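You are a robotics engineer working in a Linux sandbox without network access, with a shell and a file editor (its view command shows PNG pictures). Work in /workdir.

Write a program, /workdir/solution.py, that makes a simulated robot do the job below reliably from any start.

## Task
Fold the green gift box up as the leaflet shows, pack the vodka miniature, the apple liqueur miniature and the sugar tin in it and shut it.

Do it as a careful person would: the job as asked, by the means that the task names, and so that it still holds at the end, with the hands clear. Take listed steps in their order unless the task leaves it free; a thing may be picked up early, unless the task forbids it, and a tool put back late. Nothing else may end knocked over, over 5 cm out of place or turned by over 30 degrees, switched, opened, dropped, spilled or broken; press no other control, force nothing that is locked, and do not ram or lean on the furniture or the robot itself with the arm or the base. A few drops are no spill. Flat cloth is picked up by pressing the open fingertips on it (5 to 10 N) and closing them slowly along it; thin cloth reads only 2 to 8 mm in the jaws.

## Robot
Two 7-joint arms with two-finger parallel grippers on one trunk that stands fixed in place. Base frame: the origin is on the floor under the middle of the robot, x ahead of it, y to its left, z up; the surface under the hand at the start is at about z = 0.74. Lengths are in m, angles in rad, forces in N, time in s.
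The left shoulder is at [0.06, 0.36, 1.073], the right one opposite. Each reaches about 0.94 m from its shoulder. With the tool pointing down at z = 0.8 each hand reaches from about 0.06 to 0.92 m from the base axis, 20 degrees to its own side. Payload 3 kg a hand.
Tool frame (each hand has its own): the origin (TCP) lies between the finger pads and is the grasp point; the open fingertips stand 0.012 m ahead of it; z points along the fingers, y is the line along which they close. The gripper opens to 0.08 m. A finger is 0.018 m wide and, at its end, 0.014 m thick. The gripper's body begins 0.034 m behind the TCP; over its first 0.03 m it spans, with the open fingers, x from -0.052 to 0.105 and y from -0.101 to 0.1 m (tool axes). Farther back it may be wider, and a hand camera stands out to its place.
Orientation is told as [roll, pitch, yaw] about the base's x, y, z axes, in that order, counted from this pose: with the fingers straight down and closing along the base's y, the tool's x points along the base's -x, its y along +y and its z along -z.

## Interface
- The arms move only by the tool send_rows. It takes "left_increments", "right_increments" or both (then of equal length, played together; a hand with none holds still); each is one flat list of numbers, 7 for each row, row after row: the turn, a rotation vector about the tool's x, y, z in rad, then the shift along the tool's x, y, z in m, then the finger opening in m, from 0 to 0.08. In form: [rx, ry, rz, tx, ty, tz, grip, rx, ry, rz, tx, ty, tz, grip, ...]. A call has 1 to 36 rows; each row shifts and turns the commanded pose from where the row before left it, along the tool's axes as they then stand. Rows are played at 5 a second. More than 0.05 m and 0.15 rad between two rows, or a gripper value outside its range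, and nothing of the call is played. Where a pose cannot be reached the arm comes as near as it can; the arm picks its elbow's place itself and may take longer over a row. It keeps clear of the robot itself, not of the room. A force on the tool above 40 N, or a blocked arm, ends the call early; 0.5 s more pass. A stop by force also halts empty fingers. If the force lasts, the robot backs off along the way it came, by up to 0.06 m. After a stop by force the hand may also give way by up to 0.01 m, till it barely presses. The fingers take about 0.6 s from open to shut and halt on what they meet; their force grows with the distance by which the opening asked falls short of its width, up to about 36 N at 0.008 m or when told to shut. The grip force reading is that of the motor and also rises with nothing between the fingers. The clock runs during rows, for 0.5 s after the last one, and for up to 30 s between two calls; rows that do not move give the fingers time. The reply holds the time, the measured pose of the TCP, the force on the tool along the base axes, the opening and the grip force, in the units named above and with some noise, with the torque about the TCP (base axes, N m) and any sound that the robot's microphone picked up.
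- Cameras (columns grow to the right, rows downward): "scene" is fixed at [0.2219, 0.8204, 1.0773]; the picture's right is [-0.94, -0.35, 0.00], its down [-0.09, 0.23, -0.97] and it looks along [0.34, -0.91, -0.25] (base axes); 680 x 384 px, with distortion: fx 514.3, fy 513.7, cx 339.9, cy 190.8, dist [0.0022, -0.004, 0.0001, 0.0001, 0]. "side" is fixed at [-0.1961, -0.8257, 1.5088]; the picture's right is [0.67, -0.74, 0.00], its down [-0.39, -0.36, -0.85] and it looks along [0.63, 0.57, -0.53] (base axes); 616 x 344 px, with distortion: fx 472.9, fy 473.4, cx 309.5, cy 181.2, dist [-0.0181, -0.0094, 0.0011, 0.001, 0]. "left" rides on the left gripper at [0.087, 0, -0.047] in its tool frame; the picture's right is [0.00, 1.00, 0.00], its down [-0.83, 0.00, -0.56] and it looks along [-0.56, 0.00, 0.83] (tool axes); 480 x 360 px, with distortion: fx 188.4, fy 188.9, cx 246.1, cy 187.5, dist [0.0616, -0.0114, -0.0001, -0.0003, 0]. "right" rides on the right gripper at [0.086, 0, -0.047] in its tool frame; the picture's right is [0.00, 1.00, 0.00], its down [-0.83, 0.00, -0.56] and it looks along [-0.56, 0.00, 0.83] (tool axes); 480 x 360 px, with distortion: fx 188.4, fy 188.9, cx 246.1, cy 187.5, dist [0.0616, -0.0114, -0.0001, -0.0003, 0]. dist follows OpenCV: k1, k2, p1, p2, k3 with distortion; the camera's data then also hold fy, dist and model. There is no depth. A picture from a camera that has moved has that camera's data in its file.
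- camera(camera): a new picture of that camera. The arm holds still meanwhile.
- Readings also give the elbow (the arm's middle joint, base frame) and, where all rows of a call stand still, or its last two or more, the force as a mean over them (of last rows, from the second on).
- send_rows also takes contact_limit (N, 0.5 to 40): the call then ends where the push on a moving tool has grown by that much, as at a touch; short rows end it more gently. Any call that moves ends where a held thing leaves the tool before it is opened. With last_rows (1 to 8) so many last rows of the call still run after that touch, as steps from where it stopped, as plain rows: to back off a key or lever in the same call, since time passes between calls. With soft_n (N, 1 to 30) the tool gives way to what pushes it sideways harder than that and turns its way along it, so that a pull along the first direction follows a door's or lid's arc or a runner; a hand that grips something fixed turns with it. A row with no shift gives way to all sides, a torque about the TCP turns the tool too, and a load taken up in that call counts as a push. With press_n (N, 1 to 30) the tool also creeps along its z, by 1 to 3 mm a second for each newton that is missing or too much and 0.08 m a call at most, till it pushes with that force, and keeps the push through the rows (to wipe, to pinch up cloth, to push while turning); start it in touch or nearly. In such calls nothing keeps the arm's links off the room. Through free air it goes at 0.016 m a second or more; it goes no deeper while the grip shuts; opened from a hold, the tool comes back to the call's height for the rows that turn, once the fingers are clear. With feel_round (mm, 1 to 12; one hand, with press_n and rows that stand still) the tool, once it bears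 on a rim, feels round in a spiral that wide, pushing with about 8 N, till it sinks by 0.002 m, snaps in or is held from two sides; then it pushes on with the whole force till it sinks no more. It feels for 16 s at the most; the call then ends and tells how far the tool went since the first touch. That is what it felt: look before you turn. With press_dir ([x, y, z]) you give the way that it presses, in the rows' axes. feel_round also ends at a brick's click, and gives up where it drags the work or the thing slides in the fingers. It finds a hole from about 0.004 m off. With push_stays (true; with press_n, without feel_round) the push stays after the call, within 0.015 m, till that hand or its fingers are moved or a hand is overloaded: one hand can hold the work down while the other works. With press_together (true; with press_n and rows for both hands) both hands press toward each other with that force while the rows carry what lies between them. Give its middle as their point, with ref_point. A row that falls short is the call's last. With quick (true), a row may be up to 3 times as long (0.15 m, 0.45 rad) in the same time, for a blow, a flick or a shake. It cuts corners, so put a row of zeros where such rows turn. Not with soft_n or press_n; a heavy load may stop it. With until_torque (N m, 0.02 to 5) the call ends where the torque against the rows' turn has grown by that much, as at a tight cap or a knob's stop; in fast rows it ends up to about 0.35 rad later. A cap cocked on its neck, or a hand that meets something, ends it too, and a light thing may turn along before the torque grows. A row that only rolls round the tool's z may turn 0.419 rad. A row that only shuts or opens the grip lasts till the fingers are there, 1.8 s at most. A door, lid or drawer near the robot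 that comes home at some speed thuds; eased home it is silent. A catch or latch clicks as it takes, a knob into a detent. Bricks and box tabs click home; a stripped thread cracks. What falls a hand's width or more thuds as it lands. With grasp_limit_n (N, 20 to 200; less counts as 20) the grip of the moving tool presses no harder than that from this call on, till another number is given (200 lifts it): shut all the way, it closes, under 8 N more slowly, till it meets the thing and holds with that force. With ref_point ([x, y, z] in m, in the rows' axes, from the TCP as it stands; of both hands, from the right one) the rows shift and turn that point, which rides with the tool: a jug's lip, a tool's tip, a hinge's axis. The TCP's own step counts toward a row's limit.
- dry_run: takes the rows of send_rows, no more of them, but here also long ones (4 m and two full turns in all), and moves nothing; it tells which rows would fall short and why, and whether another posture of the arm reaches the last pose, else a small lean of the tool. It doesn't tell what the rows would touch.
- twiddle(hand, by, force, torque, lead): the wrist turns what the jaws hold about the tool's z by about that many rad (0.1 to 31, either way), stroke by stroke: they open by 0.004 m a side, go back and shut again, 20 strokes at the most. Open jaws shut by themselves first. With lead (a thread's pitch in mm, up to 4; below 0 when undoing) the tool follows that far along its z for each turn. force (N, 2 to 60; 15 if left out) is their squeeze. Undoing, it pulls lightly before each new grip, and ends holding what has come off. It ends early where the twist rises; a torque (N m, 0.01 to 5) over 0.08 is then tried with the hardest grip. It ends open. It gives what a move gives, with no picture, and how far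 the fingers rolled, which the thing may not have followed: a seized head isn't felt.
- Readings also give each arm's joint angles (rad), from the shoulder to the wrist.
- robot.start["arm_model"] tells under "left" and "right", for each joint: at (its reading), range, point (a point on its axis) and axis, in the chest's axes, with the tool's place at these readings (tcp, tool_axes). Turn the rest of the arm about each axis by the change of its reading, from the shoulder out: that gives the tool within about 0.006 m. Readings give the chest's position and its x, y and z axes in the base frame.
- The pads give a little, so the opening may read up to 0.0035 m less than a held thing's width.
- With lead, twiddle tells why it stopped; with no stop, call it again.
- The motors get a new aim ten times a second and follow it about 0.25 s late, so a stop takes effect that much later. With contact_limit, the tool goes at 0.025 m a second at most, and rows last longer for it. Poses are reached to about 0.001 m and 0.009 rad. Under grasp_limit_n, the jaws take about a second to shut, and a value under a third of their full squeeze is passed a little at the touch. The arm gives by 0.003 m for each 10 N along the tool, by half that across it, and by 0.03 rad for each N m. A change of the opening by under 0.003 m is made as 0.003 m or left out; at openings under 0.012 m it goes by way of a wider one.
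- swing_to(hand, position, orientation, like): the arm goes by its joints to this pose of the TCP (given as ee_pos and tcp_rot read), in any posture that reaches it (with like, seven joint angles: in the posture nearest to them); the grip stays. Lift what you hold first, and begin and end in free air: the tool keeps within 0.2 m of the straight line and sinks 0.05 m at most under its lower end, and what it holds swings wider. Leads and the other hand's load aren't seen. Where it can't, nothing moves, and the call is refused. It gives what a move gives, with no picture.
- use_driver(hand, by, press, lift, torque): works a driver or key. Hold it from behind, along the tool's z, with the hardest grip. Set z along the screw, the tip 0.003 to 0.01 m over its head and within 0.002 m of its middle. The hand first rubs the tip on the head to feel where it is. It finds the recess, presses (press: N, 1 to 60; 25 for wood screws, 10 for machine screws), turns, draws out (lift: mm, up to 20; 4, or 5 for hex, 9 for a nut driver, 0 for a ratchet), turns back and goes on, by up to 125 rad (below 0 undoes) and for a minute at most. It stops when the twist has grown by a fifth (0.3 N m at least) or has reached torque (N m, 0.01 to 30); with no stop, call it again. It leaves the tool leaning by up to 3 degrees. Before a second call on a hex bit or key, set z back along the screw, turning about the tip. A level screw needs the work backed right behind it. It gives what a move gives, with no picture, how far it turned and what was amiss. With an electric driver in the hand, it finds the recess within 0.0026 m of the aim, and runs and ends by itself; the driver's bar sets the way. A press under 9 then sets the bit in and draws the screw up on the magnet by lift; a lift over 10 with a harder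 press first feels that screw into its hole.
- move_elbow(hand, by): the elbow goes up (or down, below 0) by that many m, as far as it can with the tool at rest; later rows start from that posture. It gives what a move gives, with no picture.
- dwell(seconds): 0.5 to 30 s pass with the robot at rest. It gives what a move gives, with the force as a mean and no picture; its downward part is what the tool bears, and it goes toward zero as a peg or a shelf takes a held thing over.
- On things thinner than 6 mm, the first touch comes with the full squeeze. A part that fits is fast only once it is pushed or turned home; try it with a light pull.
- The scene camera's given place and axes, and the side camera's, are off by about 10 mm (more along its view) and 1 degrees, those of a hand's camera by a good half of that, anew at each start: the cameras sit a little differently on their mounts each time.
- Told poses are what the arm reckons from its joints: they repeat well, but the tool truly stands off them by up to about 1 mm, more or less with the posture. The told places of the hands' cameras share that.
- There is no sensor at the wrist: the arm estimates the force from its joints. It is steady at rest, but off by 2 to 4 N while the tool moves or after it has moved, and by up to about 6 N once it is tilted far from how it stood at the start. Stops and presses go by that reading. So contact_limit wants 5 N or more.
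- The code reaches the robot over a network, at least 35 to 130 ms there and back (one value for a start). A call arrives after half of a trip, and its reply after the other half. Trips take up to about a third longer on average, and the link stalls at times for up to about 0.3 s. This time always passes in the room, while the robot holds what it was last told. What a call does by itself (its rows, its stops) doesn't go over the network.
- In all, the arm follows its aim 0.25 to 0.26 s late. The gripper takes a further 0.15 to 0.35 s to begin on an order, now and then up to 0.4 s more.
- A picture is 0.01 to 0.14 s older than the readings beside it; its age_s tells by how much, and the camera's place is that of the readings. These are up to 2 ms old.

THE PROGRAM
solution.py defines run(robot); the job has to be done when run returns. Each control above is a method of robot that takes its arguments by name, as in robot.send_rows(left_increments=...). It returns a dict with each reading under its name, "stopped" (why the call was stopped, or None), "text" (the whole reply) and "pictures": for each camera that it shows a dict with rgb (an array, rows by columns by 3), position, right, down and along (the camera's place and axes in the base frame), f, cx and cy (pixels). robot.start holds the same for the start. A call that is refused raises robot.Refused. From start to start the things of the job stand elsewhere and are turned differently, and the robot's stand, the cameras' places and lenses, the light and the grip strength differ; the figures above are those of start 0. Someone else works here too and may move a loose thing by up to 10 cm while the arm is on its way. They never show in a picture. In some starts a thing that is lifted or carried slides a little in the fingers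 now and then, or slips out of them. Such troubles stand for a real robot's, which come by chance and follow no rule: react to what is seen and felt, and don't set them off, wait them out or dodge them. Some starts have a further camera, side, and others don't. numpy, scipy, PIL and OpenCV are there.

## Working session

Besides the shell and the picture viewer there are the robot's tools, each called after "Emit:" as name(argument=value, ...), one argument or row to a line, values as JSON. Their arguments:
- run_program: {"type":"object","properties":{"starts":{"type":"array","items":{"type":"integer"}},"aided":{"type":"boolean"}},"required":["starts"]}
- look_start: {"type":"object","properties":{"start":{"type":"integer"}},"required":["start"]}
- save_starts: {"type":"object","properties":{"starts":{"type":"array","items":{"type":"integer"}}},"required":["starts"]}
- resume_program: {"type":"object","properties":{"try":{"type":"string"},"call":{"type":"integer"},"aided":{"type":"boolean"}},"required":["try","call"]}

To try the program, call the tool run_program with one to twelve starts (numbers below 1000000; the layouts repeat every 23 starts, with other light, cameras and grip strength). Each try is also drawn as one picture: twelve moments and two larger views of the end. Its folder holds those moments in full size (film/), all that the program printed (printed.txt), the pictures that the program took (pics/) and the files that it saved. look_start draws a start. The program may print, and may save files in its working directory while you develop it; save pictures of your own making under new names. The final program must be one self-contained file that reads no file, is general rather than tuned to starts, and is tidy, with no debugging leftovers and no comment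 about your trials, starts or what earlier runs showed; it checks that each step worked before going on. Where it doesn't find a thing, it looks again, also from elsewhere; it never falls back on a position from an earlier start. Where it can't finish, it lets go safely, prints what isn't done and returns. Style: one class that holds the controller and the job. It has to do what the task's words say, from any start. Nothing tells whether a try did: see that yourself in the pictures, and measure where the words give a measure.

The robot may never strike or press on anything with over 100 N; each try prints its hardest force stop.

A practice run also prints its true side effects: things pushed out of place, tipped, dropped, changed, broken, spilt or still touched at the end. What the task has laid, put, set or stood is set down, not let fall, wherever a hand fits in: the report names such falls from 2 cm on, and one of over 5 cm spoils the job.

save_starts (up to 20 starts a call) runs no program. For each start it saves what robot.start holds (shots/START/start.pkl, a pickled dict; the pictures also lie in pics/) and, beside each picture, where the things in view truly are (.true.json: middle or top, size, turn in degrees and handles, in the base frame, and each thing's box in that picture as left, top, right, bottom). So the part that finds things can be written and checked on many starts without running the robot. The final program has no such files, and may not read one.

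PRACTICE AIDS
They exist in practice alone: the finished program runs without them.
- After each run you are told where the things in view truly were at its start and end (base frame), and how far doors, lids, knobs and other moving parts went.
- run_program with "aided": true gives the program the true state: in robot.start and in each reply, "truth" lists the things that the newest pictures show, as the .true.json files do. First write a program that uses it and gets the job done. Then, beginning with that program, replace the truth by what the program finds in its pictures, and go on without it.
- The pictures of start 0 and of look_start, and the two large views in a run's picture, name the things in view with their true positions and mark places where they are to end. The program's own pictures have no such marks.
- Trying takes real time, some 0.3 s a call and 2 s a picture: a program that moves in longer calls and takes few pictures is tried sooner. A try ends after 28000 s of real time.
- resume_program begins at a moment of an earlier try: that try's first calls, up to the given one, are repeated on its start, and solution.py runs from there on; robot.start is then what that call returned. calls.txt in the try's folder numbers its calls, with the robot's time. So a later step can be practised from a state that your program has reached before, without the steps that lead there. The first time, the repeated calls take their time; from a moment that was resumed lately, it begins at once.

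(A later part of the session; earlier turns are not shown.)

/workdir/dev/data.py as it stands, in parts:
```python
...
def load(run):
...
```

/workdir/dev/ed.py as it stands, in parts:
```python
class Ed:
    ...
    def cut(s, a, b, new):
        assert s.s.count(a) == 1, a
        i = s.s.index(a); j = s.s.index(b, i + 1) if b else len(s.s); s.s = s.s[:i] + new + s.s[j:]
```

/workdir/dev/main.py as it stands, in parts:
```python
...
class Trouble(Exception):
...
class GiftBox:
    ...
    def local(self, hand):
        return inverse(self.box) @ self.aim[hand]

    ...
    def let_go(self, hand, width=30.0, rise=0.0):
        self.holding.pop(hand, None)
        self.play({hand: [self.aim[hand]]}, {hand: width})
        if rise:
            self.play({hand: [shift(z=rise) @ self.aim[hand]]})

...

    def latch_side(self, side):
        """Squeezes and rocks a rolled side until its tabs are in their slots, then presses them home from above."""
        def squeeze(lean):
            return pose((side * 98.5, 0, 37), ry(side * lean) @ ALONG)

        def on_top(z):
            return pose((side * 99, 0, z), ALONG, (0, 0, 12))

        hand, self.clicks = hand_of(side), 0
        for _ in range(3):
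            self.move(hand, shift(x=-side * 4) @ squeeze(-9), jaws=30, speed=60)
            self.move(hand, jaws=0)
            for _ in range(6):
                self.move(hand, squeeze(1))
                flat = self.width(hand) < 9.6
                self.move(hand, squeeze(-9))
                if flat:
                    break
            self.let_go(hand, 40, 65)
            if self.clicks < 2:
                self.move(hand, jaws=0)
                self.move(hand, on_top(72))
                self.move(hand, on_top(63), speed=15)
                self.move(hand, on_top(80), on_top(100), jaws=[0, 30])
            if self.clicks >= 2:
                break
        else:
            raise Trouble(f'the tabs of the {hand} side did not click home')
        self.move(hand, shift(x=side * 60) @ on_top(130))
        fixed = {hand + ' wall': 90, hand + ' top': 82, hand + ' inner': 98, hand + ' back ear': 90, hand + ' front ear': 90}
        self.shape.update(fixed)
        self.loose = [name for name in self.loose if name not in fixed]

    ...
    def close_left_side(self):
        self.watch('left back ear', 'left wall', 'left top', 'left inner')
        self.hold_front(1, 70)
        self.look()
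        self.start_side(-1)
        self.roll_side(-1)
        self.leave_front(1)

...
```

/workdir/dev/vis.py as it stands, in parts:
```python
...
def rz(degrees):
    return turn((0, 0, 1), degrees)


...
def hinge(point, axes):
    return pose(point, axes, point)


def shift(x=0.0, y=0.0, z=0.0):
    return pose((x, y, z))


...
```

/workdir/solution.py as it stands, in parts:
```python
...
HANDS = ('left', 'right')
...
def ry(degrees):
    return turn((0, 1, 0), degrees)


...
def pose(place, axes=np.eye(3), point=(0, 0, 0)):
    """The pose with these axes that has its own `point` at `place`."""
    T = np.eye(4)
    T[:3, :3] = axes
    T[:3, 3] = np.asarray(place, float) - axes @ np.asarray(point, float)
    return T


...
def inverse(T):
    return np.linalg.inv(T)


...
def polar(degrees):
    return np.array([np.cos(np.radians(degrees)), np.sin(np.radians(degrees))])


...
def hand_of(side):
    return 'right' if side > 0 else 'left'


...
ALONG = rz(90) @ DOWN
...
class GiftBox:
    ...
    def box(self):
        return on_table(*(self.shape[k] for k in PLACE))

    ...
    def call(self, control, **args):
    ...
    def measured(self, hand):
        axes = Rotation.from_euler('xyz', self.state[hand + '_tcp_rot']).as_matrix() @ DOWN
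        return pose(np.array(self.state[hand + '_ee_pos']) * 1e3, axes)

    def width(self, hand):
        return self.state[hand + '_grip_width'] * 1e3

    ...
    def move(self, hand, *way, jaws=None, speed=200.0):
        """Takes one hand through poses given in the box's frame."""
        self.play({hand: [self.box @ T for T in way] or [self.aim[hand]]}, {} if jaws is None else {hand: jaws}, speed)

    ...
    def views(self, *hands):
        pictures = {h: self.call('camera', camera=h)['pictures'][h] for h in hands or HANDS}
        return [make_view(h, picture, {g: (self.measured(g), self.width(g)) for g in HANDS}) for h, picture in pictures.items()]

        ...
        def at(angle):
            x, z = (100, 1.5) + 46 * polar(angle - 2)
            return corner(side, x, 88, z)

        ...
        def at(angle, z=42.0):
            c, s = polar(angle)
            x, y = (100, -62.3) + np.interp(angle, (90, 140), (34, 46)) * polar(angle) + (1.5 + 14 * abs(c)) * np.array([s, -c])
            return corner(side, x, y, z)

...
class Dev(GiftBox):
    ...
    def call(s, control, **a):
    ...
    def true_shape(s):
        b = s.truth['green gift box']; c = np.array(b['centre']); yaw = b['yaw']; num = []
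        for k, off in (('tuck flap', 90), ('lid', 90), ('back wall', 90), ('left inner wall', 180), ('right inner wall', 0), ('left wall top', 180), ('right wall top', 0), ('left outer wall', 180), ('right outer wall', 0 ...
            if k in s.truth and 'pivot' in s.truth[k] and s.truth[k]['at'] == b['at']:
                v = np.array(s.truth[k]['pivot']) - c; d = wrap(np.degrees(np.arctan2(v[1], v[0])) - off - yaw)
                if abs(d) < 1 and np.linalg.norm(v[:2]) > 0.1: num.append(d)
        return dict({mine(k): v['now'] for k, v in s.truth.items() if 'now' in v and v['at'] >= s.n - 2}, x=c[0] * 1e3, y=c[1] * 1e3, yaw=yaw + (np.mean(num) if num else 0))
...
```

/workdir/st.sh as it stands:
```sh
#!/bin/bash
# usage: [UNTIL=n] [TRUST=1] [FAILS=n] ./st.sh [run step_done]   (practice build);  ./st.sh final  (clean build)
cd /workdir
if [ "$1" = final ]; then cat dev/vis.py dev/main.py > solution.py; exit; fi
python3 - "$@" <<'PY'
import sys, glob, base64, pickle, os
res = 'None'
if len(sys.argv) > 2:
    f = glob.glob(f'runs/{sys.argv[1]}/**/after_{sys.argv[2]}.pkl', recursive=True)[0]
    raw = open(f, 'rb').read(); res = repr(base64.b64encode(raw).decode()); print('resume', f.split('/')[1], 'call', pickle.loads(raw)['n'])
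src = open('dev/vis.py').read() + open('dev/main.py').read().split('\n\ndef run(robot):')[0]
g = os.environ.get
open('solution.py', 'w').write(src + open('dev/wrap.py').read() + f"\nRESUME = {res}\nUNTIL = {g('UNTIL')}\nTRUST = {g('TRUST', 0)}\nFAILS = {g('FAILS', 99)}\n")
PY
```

```bash
cd /workdir; cat runs/070_start7/printed.txt | cut -c1-120; grep -v come_in runs/070_start7/log.txt | awk '{n=substr($1,2)+0} n>=140 && n<=256' | cut -c1-170; cat dev/tr.py
```

```text
Could not raise the back and close the right side: stopped in row 6 (right hand): the force on the tool passed its limit
  (call 187)
Could not raise the back and close the right side: the tabs of the right side did not click home
  (call 252)
Could not raise the back and close the right side: stopped in row 6 (right hand): the force on the tool passed its limit
  (call 298)
Could not raise the back and close the right side: stopped in row 6 (right hand): the force on the tool passed its limit
  (call 344)
Could not raise the back and close the right side: stopped in row 6 (right hand): the force on the tool passed its limit
  (call 390)
Could not raise the back and close the right side: stopped in row 6 (right hand): the force on the tool passed its limit
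  (call 446)
GAVE UP raise the back and close the right side
ended at step 5, call 449, t=973.6
#144 LOOK close_right_side/watch/look 0.89 1.6s d=[-0.3 -0.2  0. ] lfe=86.6+5.8 lbe=85.6+4.6 rfe=92.7-8.1 rbe=86.7+2.9 ro=28.0-0.2 rt=4.3+2.2 ri=2.5-2.0
#145 close_right_side/hold_front l [-225  -10  170] w=79.8 F=[-1  1  1] r [225 -61 160] w=80.2 F=[ 0  1 -1] 
#146 close_right_side/hold_front/hover l [-225  -10  170] w=79.8 F=[-1  2  1] r [ 70 -61 125] w=39.9 F=[ 3  1 -1] 
#148 LOOK hold_front/hover/look 0.85 0.1s d=[ 0.  -0.2  0.1] lfe=86.6+5.5 rfe=92.7-8.0 rt=4.3+3.3
#149 close_right_side/hold_front l [-225  -10  170] w=79.8 F=[-1  2  1] r [ 70 -61  51] w=39.9 F=[0 2 2] 
#150 close_right_side/hold_front/pinch l [-225  -10  170] w=79.8 F=[-1  2  1] r [ 69 -61  52] w=2.7 F=[0 2 3] 
#152 LOOK close_right_side/look 0.81 0.1s d=[ 0.3 -0.5  0.2] lfe=86.6+6.0 rfe=92.7-7.9 rt=4.3+3.2
#156 close_right_side/raise_back l [-101   98   44] w=30.0 F=[-1  1  1] r [ 69 -62  51] w=2.7 F=[0 0 1] 
#157 close_right_side/raise_back/pinch l [-102   98   44] w=2.7 F=[-1  1  1] r [ 69 -62  51] w=2.7 F=[1 0 0] 
#158 close_right_side/raise_back l [-118   46   52] w=2.7 F=[-1  1  6] r [ 70 -62  52] w=2.7 F=[2 0 1] 
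#159 close_right_side/raise_back/wait l [-118   46   52] w=2.7 F=[-1  1  6] r [ 70 -62  52] w=2.7 F=[1 0 1] 
#160 close_right_side/raise_back l [-101   73   56] w=2.7 F=[-3 -1  4] r [ 70 -63  51] w=2.7 F=[ 3 -2  1] 
#161 close_right_side/raise_back/let_go l [-101   73   55] w=29.6 F=[-3  0  0] r [ 69 -62  52] w=2.7 F=[ 3 -1  1] 
#162 close_right_side/raise_back l [-102   80  105] w=29.6 F=[ 0  0 -2] r [ 69 -62  51] w=2.7 F=[1 1 2] 
#164 LOOK close_right_side/raise_back/look 0.73 0.4s d=[0.  1.6 0.2] B=26.2+0.6 lfe=86.6+6.0 lbe=85.6+3.3 rfe=92.7-5.0 rt=4.3+3.2
#165 close_right_side/raise_back l [-101   74   54] w=29.6 F=[-2  2  2] r [ 71 -62  52] w=2.7 F=[0 0 1] 
#166 close_right_side/raise_back/pinch l [-101   74   54] w=2.7 F=[-1  2  2] r [ 71 -62  52] w=2.7 F=[1 1 0] 
#167 close_right_side/raise_back l [-118   24   38] w=2.7 F=[-2  3  1] r [ 71 -62  51] w=2.7 F=[0 1 0] 
#168 raise_back/leave_front/let_go l [-118   24   38] w=2.7 F=[-2  2  1] r [ 71 -62  51] w=29.6 F=[0 1 0] 
#169 close_right_side/raise_back/leave_front l [-118   24   38] w=2.7 F=[-1  2  1] r [225 -10 169] w=79.8 F=[ 3  0 -1] 
#171 LOOK close_right_side/raise_back/look 0.74 0.4s d=[ 1.4 -0.7 -0.4] B=86.9+0.7 lfe=86.5+6.2 rt=4.3+2.6
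#175 close_right_side/roll_side l [-119   22   38] w=2.7 F=[-1  2  1] r [93  0 75] w=44.1 F=[2 1 4] 
#176 close_right_side/roll_side l [-119   22   38] w=2.7 F=[2 1 1] r [96  1 45] w=25.8 F=[-2  1  2] 
#177 close_right_side/roll_side/latch_side l [-119   22   38] w=2.7 F=[2 1 0] r [94  0 38] w=30.0 F=[-2  1  3] 
#178 close_right_side/roll_side/latch_side l [-121   24   38] w=2.7 F=[-3  3  2] r [96  1 39] w=10.6 F=[ 3 -2  7] 
#179 close_right_side/roll_side/latch_side l [-119   23   38] w=2.7 F=[-3  3  1] r [99  0 40] w=8.7 F=[-1 -1  7] 
#180 close_right_side/roll_side/latch_side l [-120   23   38] w=2.7 F=[-5  1  2] r [99  1 39] w=10.6 F=[ 5 -1 12] 
#181 roll_side/latch_side/let_go l [-118   22   38] w=2.7 F=[0 1 1] r [99  1 39] w=39.9 F=[ 1  1 -1] 
#182 roll_side/latch_side/let_go l [-119   22   38] w=2.7 F=[-1  2  0] r [ 99   0 102] w=39.9 F=[-1  2 -1] 
#183 close_right_side/roll_side/latch_side l [-119   22   38] w=2.7 F=[-1  2  0] r [ 99   0 102] w=0.0 F=[-1  2 -1] 
#184 close_right_side/roll_side/latch_side l [-119   22   38] w=2.7 F=[-1  2  0] r [99  0 84] w=0.0 F=[ 0  1 -1] 
#185 close_right_side/roll_side/latch_side l [-119   22   38] w=2.7 F=[-2  2  0] r [98  0 79] w=0.0 F=[-1 -1 10] 
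#186 close_right_side/roll_side/latch_side l [-119   22   38] w=2.7 F=[-1  1  1] r [ 99   0 112] w=30.0 F=[ 1  1 -2] 
#187 close_right_side/roll_side/latch_side l [-119   22   38] w=2.7 F=[-1  2  1] r [93  1 77] w=30.0 F=[ 0  2 -1] stopped in row 6 (right hand): the force on the tool pas
#188 back_off/back_off l [-119   22   38] w=2.7 F=[-1  2  1] r [ 87   1 151] w=30.0 F=[ 1  3 -1] 
#189 back_off/back_off/let_go l [-120   23   37] w=22.8 F=[-1  2  0] r [ 87   1 151] w=30.0 F=[ 1  3 -1] 
#190 back_off/back_off l [-132   -3  149] w=22.8 F=[-2  0  0] r [ 87   1 151] w=30.0 F=[ 1  2 -1] 
#198 LOOK close_right_side/watch/look 0.78 1.6s d=[ 0.1  0.2 -0. ] lfe=85.9+6.5 lbe=68.6-2.7 rfe=92.8-4.8 ro=48.5+0.4 rt=46.6+0.9 ri=58.1-1.5
#199 close_right_side/hold_front l [-227   -4  170] w=79.4 F=[0 1 2] r [225 -61 160] w=79.8 F=[1 1 0] 
#200 close_right_side/hold_front/hover l [-227   -4  170] w=79.4 F=[-1  1  1] r [ 70 -61 124] w=39.5 F=[1 1 0] 
#202 LOOK hold_front/hover/look 0.84 0.1s d=[0.2 0.4 0.1] lfe=85.9+6.0 rfe=92.8-4.1
#203 close_right_side/hold_front l [-226   -3  170] w=79.4 F=[0 1 1] r [ 70 -61  51] w=39.5 F=[0 0 1] 
#204 close_right_side/hold_front/pinch l [-226   -3  170] w=79.4 F=[0 1 1] r [ 70 -61  51] w=2.7 F=[-1  0  1] 
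#206 LOOK close_right_side/look 0.84 0.1s d=[0.2 0.3 0.1] lfe=85.9+6.3 rfe=92.8-4.1
#210 close_right_side/raise_back l [-116   63   54] w=30.4 F=[-1  2  2] r [ 70 -62  51] w=2.7 F=[0 1 0] 
#211 close_right_side/raise_back/pinch l [-116   63   54] w=2.7 F=[-2  2  2] r [ 70 -62  51] w=2.7 F=[0 1 1] 
#212 close_right_side/raise_back l [-118   24   38] w=2.7 F=[-2  0  4] r [ 70 -62  51] w=2.7 F=[0 1 0] 
#213 raise_back/leave_front/let_go l [-118   24   38] w=2.7 F=[-1  1  3] r [ 70 -62  51] w=29.6 F=[0 1 0] 
#214 close_right_side/raise_back/leave_front l [-118   24   38] w=2.7 F=[-1  1  2] r [225 -10 170] w=80.2 F=[3 0 0] 
#216 LOOK close_right_side/raise_back/look 0.69 0.4s d=[ 0.4  0.5 -0.3] B=88.3-0.1 lfe=85.9+6.3
#220 close_right_side/roll_side l [-118   23   38] w=2.7 F=[-2  1  3] r [83  0 79] w=80.2 F=[6 2 0] 
#221 close_right_side/roll_side l [-118   23   38] w=2.7 F=[-2  1  3] r [89  0 62] w=38.0 F=[ 2 -1  1] 
#222 close_right_side/roll_side l [-118   23   38] w=2.7 F=[-1  0  3] r [95  0 44] w=26.2 F=[-1  0  2] 
#223 close_right_side/roll_side/latch_side l [-118   23   38] w=2.7 F=[-1  0  3] r [94  0 37] w=30.4 F=[-1  2  2] 
#224 close_right_side/roll_side/latch_side l [-121   25   38] w=2.7 F=[-7  1  2] r [96  0 38] w=10.6 F=[ 7 -1  3] 
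#225 close_right_side/roll_side/latch_side l [-119   24   39] w=2.7 F=[-3  3  2] r [99  0 38] w=8.7 F=[ 2 -1  6] 
#226 close_right_side/roll_side/latch_side l [-120   24   38] w=2.7 F=[-5  2  3] r [98  0 39] w=10.6 F=[ 3 -2  4] 
#227 roll_side/latch_side/let_go l [-118   23   38] w=2.7 F=[0 1 2] r [97  0 37] w=40.7 F=[-1  0  1] 
#228 roll_side/latch_side/let_go l [-118   23   38] w=2.7 F=[-1  2  2] r [ 99   0 102] w=40.7 F=[ 0 -1 -2] 
#229 close_right_side/roll_side/latch_side l [-118   23   38] w=2.7 F=[-1  2  2] r [ 99   0 102] w=0.0 F=[ 0 -1 -2] 
#230 close_right_side/roll_side/latch_side l [-118   23   38] w=2.7 F=[0 2 4] r [99  0 85] w=0.0 F=[0 0 0] 
#231 close_right_side/roll_side/latch_side l [-118   23   38] w=2.7 F=[-1  3  4] r [98  0 80] w=0.0 F=[ 3 -2 14] 
#232 close_right_side/roll_side/latch_side l [-118   23   38] w=2.7 F=[-1  2  4] r [ 99   0 112] w=30.0 F=[ 1  1 -2] 
#233 close_right_side/roll_side/latch_side l [-118   23   38] w=2.7 F=[-1  3  4] r [95  0 37] w=30.0 F=[-1  0  0] 
#234 close_right_side/roll_side/latch_side l [-120   24   38] w=2.7 F=[-6  2  3] r [96  1 38] w=10.6 F=[ 6 -1  3] 
#235 close_right_side/roll_side/latch_side l [-118   23   38] w=2.7 F=[-5  0  5] r [99  0 38] w=8.7 F=[1 1 1] 
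#236 close_right_side/roll_side/latch_side l [-119   23   38] w=2.7 F=[-5  1  3] r [98  0 38] w=10.3 F=[2 3 1] 
#237 roll_side/latch_side/let_go l [-118   23   38] w=2.7 F=[-1  2  3] r [98  0 37] w=40.3 F=[-1  1  0] 
#238 roll_side/latch_side/let_go l [-118   23   38] w=2.7 F=[-2  1  4] r [ 98   0 102] w=40.3 F=[-1  1 -1] 
#239 close_right_side/roll_side/latch_side l [-118   23   38] w=2.7 F=[-2  1  4] r [ 98   0 102] w=0.0 F=[-1  1 -1] 
#240 close_right_side/roll_side/latch_side l [-118   23   38] w=2.7 F=[-2  1  4] r [99  0 84] w=0.0 F=[1 1 1] 
#241 close_right_side/roll_side/latch_side l [-118   23   38] w=2.7 F=[-2  2  4] r [98  0 80] w=0.0 F=[ 3 -1 15] 
#242 close_right_side/roll_side/latch_side l [-118   23   38] w=2.7 F=[-2  1  4] r [ 99   0 112] w=30.0 F=[ 0  1 -3] 
#243 close_right_side/roll_side/latch_side l [-118   23   38] w=2.7 F=[-2  1  4] r [94  0 37] w=30.0 F=[-1  0  1] 
#244 close_right_side/roll_side/latch_side l [-120   24   38] w=2.7 F=[-7  0  8] r [96  1 38] w=10.6 F=[ 5 -1  5] 
#245 close_right_side/roll_side/latch_side l [-118   23   38] w=2.7 F=[-3  1  2] r [98  0 38] w=8.7 F=[0 2 2] 
#246 close_right_side/roll_side/latch_side l [-119   23   38] w=2.7 F=[-4  1  2] r [98  1 38] w=10.6 F=[2 1 3] 
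#247 roll_side/latch_side/let_go l [-117   23   38] w=2.7 F=[0 2 4] r [98  0 39] w=39.9 F=[-1  1  0]  right hand out of reach, approached as far as the arm can: row 1 (ro
#248 roll_side/latch_side/let_go l [-118   23   38] w=2.7 F=[0 1 4] r [ 98   0 102] w=39.5 F=[ 1  1 -2] 
#249 close_right_side/roll_side/latch_side l [-118   23   38] w=2.7 F=[0 1 4] r [ 98   0 102] w=0.0 F=[ 1  1 -1] 
#250 close_right_side/roll_side/latch_side l [-118   23   38] w=2.7 F=[-1  1  4] r [100   0  81] w=0.0 F=[1 0 1] 
#251 close_right_side/roll_side/latch_side l [-118   23   38] w=2.7 F=[-1  2  4] r [99  0 78] w=0.0 F=[ 5 -2 15] 
#252 close_right_side/roll_side/latch_side l [-118   23   38] w=2.7 F=[-1  1  4] r [100   0 110] w=30.0 F=[ 1  1 -1] 
#253 back_off/back_off l [-118   23   38] w=2.7 F=[-1  1  4] r [ 99   0 170] w=30.0 F=[-1  2 -1] 
#254 back_off/back_off/let_go l [-118   23   38] w=22.8 F=[-1  1  1] r [ 99   0 170] w=30.0 F=[-1  2 -1] 
#255 back_off/back_off l [-131   -3  149] w=22.8 F=[0 1 1] r [ 99   0 170] w=30.0 F=[ 0  2 -1] 
import sys, pickle, glob
f=open(glob.glob(f'/workdir/runs/{sys.argv[1]}/views.pkl')[0],'rb'); lo=int(sys.argv[2]) if len(sys.argv)>2 else 0; hi=int(sys.argv[3]) if len(sys.argv)>3 else 1e9
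keys=sys.argv[4].split(',') if len(sys.argv)>4 else ('lid','tuck flap','back wall','front wall','left lid wing','right lid wing')
last=None
while True:
    try: v=pickle.load(f)
    except EOFError: break
    t=v['truth']; b=t.get('green gift box')
    if not b or not lo<=v['n']<=hi: continue
    cur=(b['centre'][:2],b['yaw'],{k:t[k].get('now',t[k]['centre']) for k in keys if k in t})
    if cur!=last: print(v['n'],v['by'],*cur)
    last=cur
```

```bash
cd /workdir
python3 dev/tr.py 070_start7 130 300 "front wall,back wall,right outer wall,right wall top,right inner wall,right front ear,right back ear" | cut -c1-280; ls dev; cat dev/y3.py 2>/dev/null | head -40; ls runs/070_start7/film; sed -n 170,190p runs/070_start7/calls.txt | cut -c1-200
```

```text
133 fold_ears/crease/look [0.474, 0.089] -89.0 {'front wall': 90.0, 'back wall': -0.0, 'right outer wall': 28.0, 'right wall top': 4.3, 'right inner wall': 2.5, 'right front ear': 92.7, 'right back ear': 86.7}
143 close_right_side/watch/look [0.474, 0.089] -89.0 {'front wall': 89.1, 'back wall': -0.0, 'right outer wall': 28.0, 'right wall top': 4.3, 'right inner wall': 2.5, 'right front ear': 92.7, 'right back ear': 86.7}
151 close_right_side/look [0.475, 0.089] -89.0 {'front wall': 89.7, 'back wall': -0.0, 'right outer wall': 28.0, 'right wall top': 4.3, 'right inner wall': 2.5, 'right front ear': 92.7, 'right back ear': 86.6}
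163 close_right_side/raise_back/look [0.475, 0.088] -89.0 {'front wall': 89.9, 'back wall': 26.2, 'right outer wall': 28.0, 'right wall top': 4.3, 'right inner wall': 2.5, 'right front ear': 92.7, 'right back ear': 86.6}
170 close_right_side/raise_back/look [0.475, 0.089] -88.0 {'front wall': 89.0, 'back wall': 86.9, 'right outer wall': 28.0, 'right wall top': 4.3, 'right inner wall': 2.5, 'right front ear': 92.7, 'right back ear': 86.6}
197 close_right_side/watch/look [0.475, 0.087] -87.0 {'front wall': 89.0, 'back wall': 86.9, 'right outer wall': 48.5, 'right wall top': 46.6, 'right inner wall': 58.1, 'right front ear': 92.8, 'right back ear': 86.8}
201 hold_front/hover/look [0.475, 0.087] -87.0 {'front wall': 88.9, 'back wall': 86.9, 'right outer wall': 48.5, 'right wall top': 46.6, 'right inner wall': 58.1, 'right front ear': 92.8, 'right back ear': 86.8}
205 close_right_side/look [0.476, 0.087] -87.0 {'front wall': 89.7, 'back wall': 41.1, 'right outer wall': 48.5, 'right wall top': 46.6, 'right inner wall': 58.1, 'right front ear': 92.8, 'right back ear': 86.8}
215 close_right_side/raise_back/look [0.476, 0.087] -88.0 {'front wall': 89.0, 'back wall': 88.3, 'right outer wall': 48.5, 'right wall top': 46.6, 'right inner wall': 57.9, 'right front ear': 92.8, 'right back ear': 86.8}
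262 close_right_side/watch/look [0.473, 0.088] -88.0 {'front wall': 89.0, 'back wall': 88.3, 'right outer wall': 47.1, 'right wall top': 45.3, 'right inner wall': 60.5, 'right front ear': 92.0, 'right back ear': 87.1}
266 hold_front/hover/look [0.473, 0.088] -88.0 {'front wall': 88.6, 'back wall': 43.2, 'right outer wall': 47.1, 'right wall top': 45.3, 'right inner wall': 60.5, 'right front ear': 92.0, 'right back ear': 87.1}
270 close_right_side/look [0.474, 0.087] -88.0 {'front wall': 89.5, 'back wall': 43.1, 'right outer wall': 47.1, 'right wall top': 45.3, 'right inner wall': 60.5, 'right front ear': 92.0, 'right back ear': 87.0}
280 close_right_side/raise_back/look [0.473, 0.087] -88.0 {'front wall': 89.0, 'back wall': 87.9, 'right outer wall': 47.1, 'right wall top': 45.5, 'right inner wall': 60.3, 'right front ear': 92.0, 'right back ear': 87.0}
crops.py
data.py
dry.py
e1.py
e10.py
e11.py
e12.py
e13.py
e14.py
e15.py
e16.py
e17.py
e18.py
e19.py
e2.py
e20.py
e3.py
e4.py
e5.py
e6.py
e7.py
e8.py
e9.py
ed.py
errs.py
fake.py
geo.py
gifteval.py
lay.py
lib0.py
main.py
main_v1.py
main_v2.py
main_v3.py
main_v4.py
ov.py
p1.py
p2.py
plan.py
rect_hand.py
rooms
rooms.py
tools.py
top.py
tr.py
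vis.py
vis_v4.py
wrap.py
wrap_v3.py
x1.py
x2.py
x3.py
x4.py
y1.py
y2.py
y3.py
y4.py
y5.py
y6.py
def experiment(c):
    def probe(hand, way):
        rows, A = [], c.aim[hand]
        for T in way: rows += [float(v) for v in (*twist(A, T), *(A[:3, :3].T @ (T[:3, 3] - A[:3, 3])) / 1e3, 0.076)]; A = T
        t = c.robot.dry_run(**{hand + '_increments': rows})['text']; m = re.search(r'\(row (\d+): ([^;]*)', t)
        return (int(m[1]) - 1, m[2]) if m else (len(way) - 1, 'ok')
    why = {}
    def code(w): return why.setdefault(w, chr(97 + len(why)))
    for yaw, lean in ((-90, 0), (-90, 25), (0, 0), (80, 0)):
        for z in (15, 50, 100, 170, 330):
            out = []
            for phi in (-45, -20, 0, 25):
                rs = range(400, 150, -10); i, w = probe('left', [pose((*((60, 360) + r * polar(phi)), TABLE + z), rx(-lean) @ rz(yaw) @ DOWN) for r in rs]); out.append(f'{rs[i]}{code(w)}')
            print(yaw, lean, z, *out)
    c.play({'left': [pose((420, 620, 1000), c.aim['left'][:3, :3])]})
    for z in (13, 70, 160):
        out = []
        for y in range(-200, 351, 50):
            xs = range(400, 120, -10); i, w = probe('right', [pose((x, y, TABLE + z), rz(90) @ DOWN) for x in xs]); out.append(f'{y}:{xs[i]}{code(w)}')
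        print('right', z, *out)
    print(why)
00_0s.png
01_40s.png
02_67s.png
03_114s.png
04_167s.png
05_221s.png
06_312s.png
07_394s.png
08_549s.png
09_754s.png
10_836s.png
11_974s.png
170 371.9 s camera
171 372.0 s camera
172 374.8 s send_rows
173 377.9 s swing_to
174 380.5 s send_rows
175 386.0 s send_rows
176 391.4 s send_rows
177 393.6 s send_rows
178 394.8 s send_rows
179 396.7 s send_rows
180 398.7 s send_rows
181 401.1 s send_rows
182 403.3 s send_rows
183 404.5 s send_rows
184 406.4 s send_rows
185 407.8 s send_rows
186 409.8 s send_rows
187 411.5 s send_rows
188 413.9 s send_rows
189 414.9 s send_rows
190 417.6 s send_rows
```

```bash
cd /workdir; cat > at.sh <<'E'
#!/bin/bash
# usage: ./at.sh RUN CALL file.py : experiment build with the controller's state as it was at that call
cd /workdir; ./st.sh
python3 - $1 $2 >> solution.py <<'PY'
import sys, glob, pickle, base64
run, n = sys.argv[1], int(sys.argv[2])
st = max((s for s in (pickle.load(open(f, 'rb')) for f in glob.glob(f'runs/{run}/after_*.pkl')) if s['n'] <= n), key=lambda s: s['n'])
f = open(f'runs/{run}/views.pkl', 'rb')
while True:
    v = pickle.load(f)
    if v['n'] > n: break
st.update(shape=v['shape'], loose=v['loose'], n=n); st.pop('_done')
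print('STATE =', repr(base64.b64encode(pickle.dumps(st)).decode()))
print('''
def run(robot):
    c = Dev(robot); c.__dict__.update(pickle.loads(base64.b64decode(STATE))); c.fails = 0
    c.aim = {h: c.measured(h) for h in HANDS}; c.jaws = {h: 0.0 if c.width(h) < 4 else round(c.width(h)) for h in HANDS}
    c.holding = {h: 'card' for h in HANDS if 1.5 < c.width(h) < 4}
    experiment(c)
''')
PY
cat $3 >> solution.py
E
chmod +x at.sh
cat > dev/z1.py <<'E'
def chain(c, hand, what):
    c.robot_reply = c.call('camera', camera='scene'); t = c.true_shape(); a, b, i = (t.get(f'{hand} {k}', np.nan) for k in ('wall', 'top', 'inner'))
    tip = (103.4, 1.5) + 62.9 * polar(a) + 6.8 * polar(a + b) + 63.9 * polar(a + b + i)
    L = inverse(c.box) @ c.measured(hand)
    print(f'{what:9s} o={a} t={b} i={i} tab={tip} B={t.get("back")} F={t.get("front")} p={L[[0, 2], 3]} w={c.width(hand):.1f} f={(c.box[:3, :3].T @ c.state[hand + "_ft_force"])[[0, 2]].round()} c={c.clicks}')
def experiment(c):
    side = SIDE; hand = hand_of(side); c.clicks = 0
    def squeeze(lean, z=37, x=98.5): return pose((side * x, 0, z), ry(side * lean) @ ALONG)
    def go(what, *a, **k): c.move(hand, *a, **k); chain(c, hand, what)
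    chain(c, hand, 'start')
    go('down', squeeze(-9, x=94.5), jaws=30, speed=60)
    go('shut', jaws=0)
    go('+1', squeeze(1))
    go('-9', squeeze(-9))
    go('-13', squeeze(-13))
    go('w14', jaws=14)
    for lean, z in ((-11, 35), (-9, 33), (-7, 31), (-5, 29), (-3, 27)): go(f'{lean}', squeeze(lean, z), speed=20)
    go('open', jaws=30)
E
./at.sh 070_start7 176 dev/z1.py; echo "SIDE = 1" >> solution.py; python3 -c "import ast;ast.parse(open('solution.py').read())"
```

```text
(no output)
```

Emit:
resume_program(
  try="070_start7",
  call=176,
  aided=true,
)

```text
start 7: the program ran to its end; ended at 411 s after 25 calls; force stops 0; side effects: gift box left back ear is still touched; picture: runs/071_start7/film.png
truly, at the start (base frame, m): green gift box middle [0.503, 0.148, 0.741], turned -110.0 degrees; vodka miniature middle [0.533, -0.243, 0.75], turned 98.0 degrees; green gift box inside top [0.507, 0.146, 0.743], turned -110.0 degrees; apple liqueur miniature middle [0.635, -0.138, 0.75], turned -30.0 degrees; sugar tin middle [0.699, 0.362, 0.749], turned -25.0 degrees; green gift box left wall top middle [0.56, 0.307, 0.741], turned to 0.0 degrees (shut 90.0, open 0.0); green gift box left outer wall middle [0.549, 0.275, 0.741], turned to 0.0 degrees (shut 90.0, open 0.0); green gift box left inner wall middle [0.572, 0.34, 0.741], turned to 0.0 degrees (shut 90.0, open 0.0); green gift box left front ear middle [0.46, 0.298, 0.741], turned to -0.0 degrees (shut 90.0, open 0.0); green gift box left back ear middle [0.632, 0.237, 0.741], turned to 0.0 degrees (shut 90.0, open 0.0); green gift box right inner wall middle [0.434, -0.045, 0.741], turned to 0.0 degrees (shut 90.0, open 0.0); green gift box right wall top middle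 [0.446, -0.012, 0.741], turned to 0.0 degrees (shut 90.0, open 0.0); green gift box right back ear middle [0.546, -0.003, 0.741], turned to 0.0 degrees (shut 90.0, open 0.0); green gift box right lid wing middle [0.639, -0.024, 0.741], turned to 0.0 degrees (shut 90.0, open 0.0); green gift box front wall middle [0.416, 0.179, 0.741], turned to 0.0 degrees (shut 90.0, open 0.0); green gift box right outer wall middle [0.458, 0.02, 0.741], turned to 0.0 degrees (shut 90.0, open 0.0)
truly, at the end (base frame, m): green gift box middle [0.475, 0.089, 0.742], turned -88.0 degrees; vodka miniature middle [0.533, -0.243, 0.75], turned 98.0 degrees; green gift box inside top [0.479, 0.089, 0.743], turned -88.0 degrees; apple liqueur miniature middle [0.635, -0.138, 0.75], turned -30.0 degrees; sugar tin middle [0.699, 0.362, 0.749], turned -25.0 degrees; green gift box right inner wall middle [0.478, -0.008, 0.774], turned to 97.2 degrees (shut 90.0, open 0.0); green gift box right outer wall middle [0.478, -0.015, 0.773], turned to 89.6 degrees (shut 90.0, open 0.0); green gift box left back ear middle [0.51, 0.201, 0.773], turned to 65.2 degrees (shut 90.0, open 0.0); green gift box right wall top middle [0.478, -0.011, 0.805], turned to 82.1 degrees (shut 90.0, open 0.0); green gift box right back ear middle [0.513, -0.01, 0.773], turned to 89.5 degrees (shut 90.0, open 0.0); green gift box right front ear middle [0.443, -0.012, 0.772], turned to 89.5 degrees (shut 90.0, open 0.0); green gift box left outer wall middle [0.471, 0.224, 0.742], turned to 0.4 degrees (shut 90.0, open 0.0); green gift box left front ear middle [0.437, 0.189, 0.773], turned to 86.4 degrees (shut 90.0, open 0.0); green gift box left wall top middle [0.47, 0.259, 0.743], turned to -0.2 degrees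 (shut 90.0, open 0.0); green gift box left inner wall middle [0.469, 0.293, 0.743], turned to -0.3 degrees (shut 90.0, open 0.0); green gift box left lid wing middle [0.539, 0.206, 0.866], turned to 0.3 degrees (shut 90.0, open 0.0)
truly, parts that move: green gift box left wall top turns from 90 (shut) to 0 (open) degrees: 0 at the start, -1.6 to 0 on the way, -0.2 at the end; green gift box left outer wall turns from 90 (shut) to 0 (open) degrees: 0 at the start, -7.9 to 0.8 on the way, 0.4 at the end; green gift box left inner wall turns from 90 (shut) to 0 (open) degrees: 0 at the start, -1.1 to 0 on the way, -0.3 at the end; green gift box left front ear turns from 90 (shut) to 0 (open) degrees: -0 at the start, -30.7 to 147.6 on the way, 86.4 at the end; green gift box left back ear turns from 90 (shut) to 0 (open) degrees: 0 at the start, 0 to 145.4 on the way, 65.2 at the end; green gift box right inner wall turns from 90 (shut) to 0 (open) degrees: 0 at the start, -1.2 to 115.6 on the way, 97.2 at the end; green gift box right wall top turns from 90 (shut) to 0 (open) degrees: 0 at the start, -1.8 to 99.2 on the way, 82.1 at the end; green gift box right back ear turns from 90 (shut) to 0 (open) degrees: 0 at the start, 0 to 147.2 on the way, 89.5 at the end
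start     o=90.3 t=99.2 i=58.4 tab=[72.3  4.1] B=None F=None p=[95.4 45. ] w=25.8 f=[-2.  2.] c=0
down      o=90.0 t=98.9 i=60.7 tab=[74.4  3.5] B=None F=None p=[93.8 38. ] w=30.0 f=[-3.  5.] c=0
shut      o=90.4 t=73.7 i=106.5 tab=[97.1  2.4] B=None F=None p=[96.7 38.3] w=11.0 f=[4. 8.] c=0
+1        o=90.2 t=64.2 i=115.6 tab=[97.   3.4] B=None F=None p=[99.3 38.6] w=9.1 f=[-1.  6.] c=0
-9        o=90.4 t=75.9 i=104.4 tab=[97.1  2.1] B=None F=None p=[98.8 37.8] w=10.6 f=[4. 7.] c=0
-13       o=90.4 t=81.5 i=98.9 tab=[97.1  1.5] B=None F=None p=[98.8 37.6] w=12.2 f=[1. 2.] c=2
w14       o=89.6 t=82.1 i=97.9 tab=[96.7  1.5] B=None F=None p=[98.8 35.8] w=14.4 f=[0. 0.] c=2
-11       o=89.6 t=82.1 i=97.4 tab=[96.1  1.5] B=None F=None p=[98.9 33.9] w=14.1 f=[0. 2.] c=2
-9        o=89.6 t=82.1 i=97.2 tab=[95.9  1.5] B=None F=None p=[98.8 32.7] w=14.1 f=[-1. -0.] c=2
-7        o=89.6 t=82.1 i=97.2 tab=[95.9  1.5] B=None F=None p=[98.1 32.6] w=14.4 f=[-0.  4.] c=2
-5        o=89.6 t=82.1 i=97.2 tab=[95.9  1.5] B=None F=None p=[97.9 32.6] w=14.4 f=[-2.  7.] c=2
-3        o=89.6 t=82.1 i=97.2 tab=[95.9  1.5] B=None F=None p=[97.7 32.6] w=14.4 f=[ 2. 14.] c=2
open      o=89.6 t=82.1 i=97.2 tab=[95.9  1.5] B=None F=None p=[97.6 32.7] w=30.0 f=[ 1. -1.] c=2
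```

```bash
cd /workdir; awk '{n=substr($1,2)+0} n>=124 && n<=161' runs/070_start4/log.txt | cut -c1-420; for r in 17 21 1 2 6; do grep -B2 -A1 -E "^#[0-9]+ close_right_side l \[-1[45]" runs/070_start$r/log.txt | cut -c1-100; done
```

```text
#124 close_right_side/watch/come_in l [-290  -11  170] w=0.0 F=[-2  1 -1] r [225 -10 169] w=79.5 F=[0 0 1] 
#125 watch/come_in/swing l [-290  -10  170] w=0.0 F=[-3  0  0] r [225 -10 169] w=79.5 F=[0 0 1] 
#126 close_right_side/watch/come_in l [-225  -10  170] w=80.0 F=[-2  0 -1] r [225 -10 169] w=79.5 F=[0 0 0] 
#127 close_right_side/watch/come_in l [-225  -10  170] w=80.0 F=[-2  1 -1] r [290 -10 169] w=79.5 F=[1 1 0] 
#128 watch/come_in/swing l [-225  -10  170] w=80.0 F=[-2  1 -1] r [290 -10 170] w=79.5 F=[ 1  1 -1] 
#129 close_right_side/watch/come_in l [-225  -10  170] w=80.0 F=[-2  1  0] r [225 -10 171] w=79.5 F=[ 2  0 -1] 
#131 LOOK close_right_side/watch/look 0.86 1.6s d=[-0.3  0.9 -0.1] lfe=86.5+6.0 rbe=86.2+3.4 ro=26.9-0.5 rt=6.2+5.5 ri=4.5-5.2
#132 close_right_side/hold_front l [-225  -10  170] w=80.0 F=[-2  1  1] r [225 -62 160] w=79.5 F=[ 2 -1  0] 
#133 close_right_side/hold_front/hover l [-225  -10  170] w=80.0 F=[-1  1  0] r [ 70 -61 125] w=39.7 F=[ 1  0 -1] 
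#135 LOOK hold_front/hover/look 0.82 0.1s d=[-0.3  0.8 -0.1] lfe=86.5+6.0 rt=6.2+6.7 ri=4.5-4.0
#136 close_right_side/hold_front l [-225  -10  170] w=80.0 F=[-1  0  0] r [ 70 -62  51] w=39.7 F=[2 0 1] 
#137 close_right_side/hold_front/pinch l [-225  -10  170] w=80.0 F=[-2  0  0] r [ 70 -61  51] w=2.9 F=[2 0 1] 
#139 LOOK close_right_side/look 0.87 0.1s d=[ 0.4  0.4 -0.1] lfe=86.5+6.4 rt=6.2+6.7 ri=4.5-4.0
#140 close_right_side/raise_back/come_in l [-290  -10  170] w=80.0 F=[-1  2  0] r [ 70 -62  51] w=2.9 F=[2 0 1] 
#141 raise_back/come_in/swing l [-290   80  170] w=80.0 F=[-3  2 -1] r [ 70 -62  51] w=2.9 F=[ 3  0 -1] 
#142 close_right_side/raise_back/come_in l [-100  149  117] w=30.2 F=[-1  2  0] r [ 70 -62  51] w=2.9 F=[ 2  0 -1] 
#143 close_right_side/raise_back l [-100   98   44] w=30.2 F=[-2  2 -1] r [ 70 -62  51] w=2.9 F=[2 1 0] 
#144 close_right_side/raise_back/pinch l [-100   98   44] w=2.9 F=[-2  2 -1] r [ 70 -62  51] w=2.9 F=[2 0 0] 
#145 close_right_side/raise_back l [-117   47   52] w=2.9 F=[-2  0  5] r [ 71 -62  51] w=2.9 F=[ 4  1 -1] 
#146 close_right_side/raise_back/wait l [-117   47   52] w=2.9 F=[-2  0  4] r [ 71 -62  51] w=2.9 F=[ 3  0 -1] 
#147 close_right_side/raise_back l [-100   73   56] w=2.9 F=[-1  0  3] r [ 70 -62  51] w=2.9 F=[ 3 -2  0] 
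#148 close_right_side/raise_back/let_go l [-100   73   55] w=29.9 F=[-1  0  0] r [ 70 -62  51] w=2.9 F=[ 2 -1 -1] 
#149 close_right_side/raise_back l [-101   80  105] w=29.9 F=[-2  0  0] r [ 70 -62  51] w=2.9 F=[ 2 -1 -2] 
#151 LOOK close_right_side/raise_back/look 0.76 0.4s d=[0.3 0.8 0. ] B=26.6+1.0 lfe=86.5+6.4 lbe=86.7+3.8 rt=6.2+6.7 ri=4.5-4.0
#152 close_right_side/raise_back l [-100   74   54] w=29.9 F=[-1  2 -2] r [ 71 -62  51] w=2.9 F=[ 2  0 -1] 
#153 close_right_side/raise_back/pinch l [-100   74   55] w=2.9 F=[ 0  2 -1] r [ 70 -62  51] w=2.9 F=[ 1  0 -1] 
#154 close_right_side/raise_back l [-118   24   39] w=2.9 F=[-2  0  3] r [ 71 -62  51] w=2.9 F=[ 2  0 -1] 
#155 raise_back/leave_front/let_go l [-118   24   38] w=2.9 F=[-1  0  3] r [ 71 -62  51] w=29.9 F=[ 1  1 -1] 
#156 close_right_side/raise_back/leave_front l [-117   24   38] w=2.9 F=[-1 -1  4] r [225 -11 169] w=80.0 F=[0 0 0] 
#158 LOOK close_right_side/raise_back/look 0.80 0.4s d=[ 1.3  0.8 -0.2] B=86.9-0.0 lfe=86.5+6.3 rt=6.2+5.9 ri=4.5-5.0
#159 close_right_side/roll_side/come_in l [-118   24   38] w=2.9 F=[-1 -1  3] r [290  -9 169] w=80.0 F=[0 2 0] 
#160 roll_side/come_in/swing l [-118   24   38] w=2.9 F=[-1 -1  4] r [290   0 170] w=80.0 F=[2 0 0] 
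#161 close_right_side/roll_side/come_in l [-118   24   38] w=2.9 F=[-1 -2  3] r [283   0  46] w=44.1 F=[1 0 0] 
#191 close_right_side l [-104   22   38] w=2.9 F=[1 0 0] r [158   0 142] w=30.1 F=[0 0 0] 
#192 close_right_side/let_go l [-104   22   38] w=19.8 F=[1 0 0] r [158   0 142] w=30.1 F=[0 0 0] 
#193 close_right_side l [-150    0  125] w=19.8 F=[ 0  1 -3] r [158   0 142] w=30.1 F=[-1  1  0] 
== 6 close the left side
#190 close_right_side l [-105   19   36] w=2.9 F=[ 1 -1  0] r [159   0 142] w=40.0 F=[-1  0  1] 
#191 close_right_side/let_go l [-105   20   35] w=20.0 F=[ 2 -1  2] r [159   0 142] w=40.0 F=[-1  0 
#192 close_right_side l [-150    0  124] w=20.0 F=[1 0 0] r [159  -1 142] w=40.0 F=[0 1 0] 
== 6 close the left side
#195 close_right_side l [-106   21   38] w=2.9 F=[ 3 -1  1] r [159   0 142] w=30.0 F=[1 0 2] 
#196 close_right_side/let_go l [-106   21   38] w=19.8 F=[ 4 -1  1] r [159   0 142] w=30.0 F=[1 0 2]
#197 close_right_side l [-150    0  124] w=19.8 F=[2 0 0] r [159   0 142] w=30.0 F=[0 0 2] 
== 6 close the left side
#178 close_right_side l [-108   21   38] w=2.7 F=[-1 -1  1] r [158   0 142] w=40.2 F=[ 1 -2  0] 
#179 close_right_side/let_go l [-108   21   38] w=19.9 F=[-1 -1  1] r [159   0 142] w=40.2 F=[ 1 -2 
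#180 close_right_side l [-150    0  125] w=19.9 F=[-1  0 -1] r [159   0 142] w=40.2 F=[ 1 -2  1] 
== 6 close the left side
#187 close_right_side l [-107   22   38] w=2.9 F=[-2 -2  4] r [159   0 142] w=29.9 F=[-1 -1 -1] 
#188 close_right_side/let_go l [-107   22   38] w=19.8 F=[-1 -1  2] r [159   0 142] w=29.9 F=[-1 -1 
#189 close_right_side l [-149    0  125] w=19.8 F=[1 0 0] r [159   0 142] w=29.9 F=[-1 -1 -1] 
== 6 close the left side
```

```bash
cd /workdir
cp dev/main.py dev/main_v5.py; cp dev/vis.py dev/vis_v5.py; cat dev/ed.py; cd dev; python3 - <<'E'
from ed import Ed
with Ed('main.py') as e:
    e.cut('    def latch_side(self, side):', "        fixed = {hand + ' wall': 90", '''    def latch_side(self, side):
        """Squeezes and rocks a rolled side. Leaning outward lifts its tabs off the floor, leaning inward drives them into their slots."""
        def squeeze(lean, z=37.0):
            return pose((side * 98.5, 0, z), ry(side * lean) @ ALONG)

        hand, self.clicks = hand_of(side), 0
        self.move(hand, shift(x=-side * 4) @ squeeze(-9), jaws=30, speed=60)
        self.move(hand, jaws=0)
        for _ in range(8):
            self.move(hand, squeeze(-9), squeeze(1))
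            if self.width(hand) < 9.6:
                break
        for _ in range(4):
            self.move(hand, squeeze(-14))
            if self.clicks < 2:
                self.move(hand, jaws=15)
                self.move(hand, squeeze(-10, 29), speed=20)
            if self.clicks >= 2:
                break
            self.move(hand, squeeze(-5))
            self.move(hand, jaws=0)
        else:
            raise Trouble(f'the tabs of the {hand} side did not click home')
        self.let_go(hand, 40, 65)
        self.move(hand, shift(x=side * 60) @ squeeze(0, 142))
''')
E
sed -n '/def latch_side/,/def close_right/p' main.py | tail -12
cat > z2.py <<'E'
def experiment(c):
    c.move('left', *[hinge((-100, 61.6, 0), rz(a)) @ c.local('left') for a in (7, 15)], speed=90)
    print(c.state['text'])
    c.let_go('left', 20)
    c.aim['left'] = c.measured('left')
    c.move('left', shift(z=35) @ c.local('left'), pose((-150, 0, 125), ALONG))
    c.close_left_side()
E
cd ..; ./at.sh 070_start4 184 dev/z2.py
```

```text
class Ed:
    def __init__(s, f): s.f = '/workdir/dev/' + f; s.s = open(s.f).read()
    def __enter__(s): return s
    def __exit__(s, t, *a):
        if t is None: open(s.f, 'w').write(s.s)
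    def rep(s, a, b, n=1):
        assert s.s.count(a) == n, (s.s.count(a), a); s.s = s.s.replace(a, b)
    def cut(s, a, b, new):
        assert s.s.count(a) == 1, a
        i = s.s.index(a); j = s.s.index(b, i + 1) if b else len(s.s); s.s = s.s[:i] + new + s.s[j:]
                break
            self.move(hand, squeeze(-5))
            self.move(hand, jaws=0)
        else:
            raise Trouble(f'the tabs of the {hand} side did not click home')
        self.let_go(hand, 40, 65)
        self.move(hand, shift(x=side * 60) @ squeeze(0, 142))
        fixed = {hand + ' wall': 90, hand + ' top': 82, hand + ' inner': 98, hand + ' back ear': 90, hand + ' front ear': 90}
        self.shape.update(fixed)
        self.loose = [name for name in self.loose if name not in fixed]

    def close_right_side(self):
```

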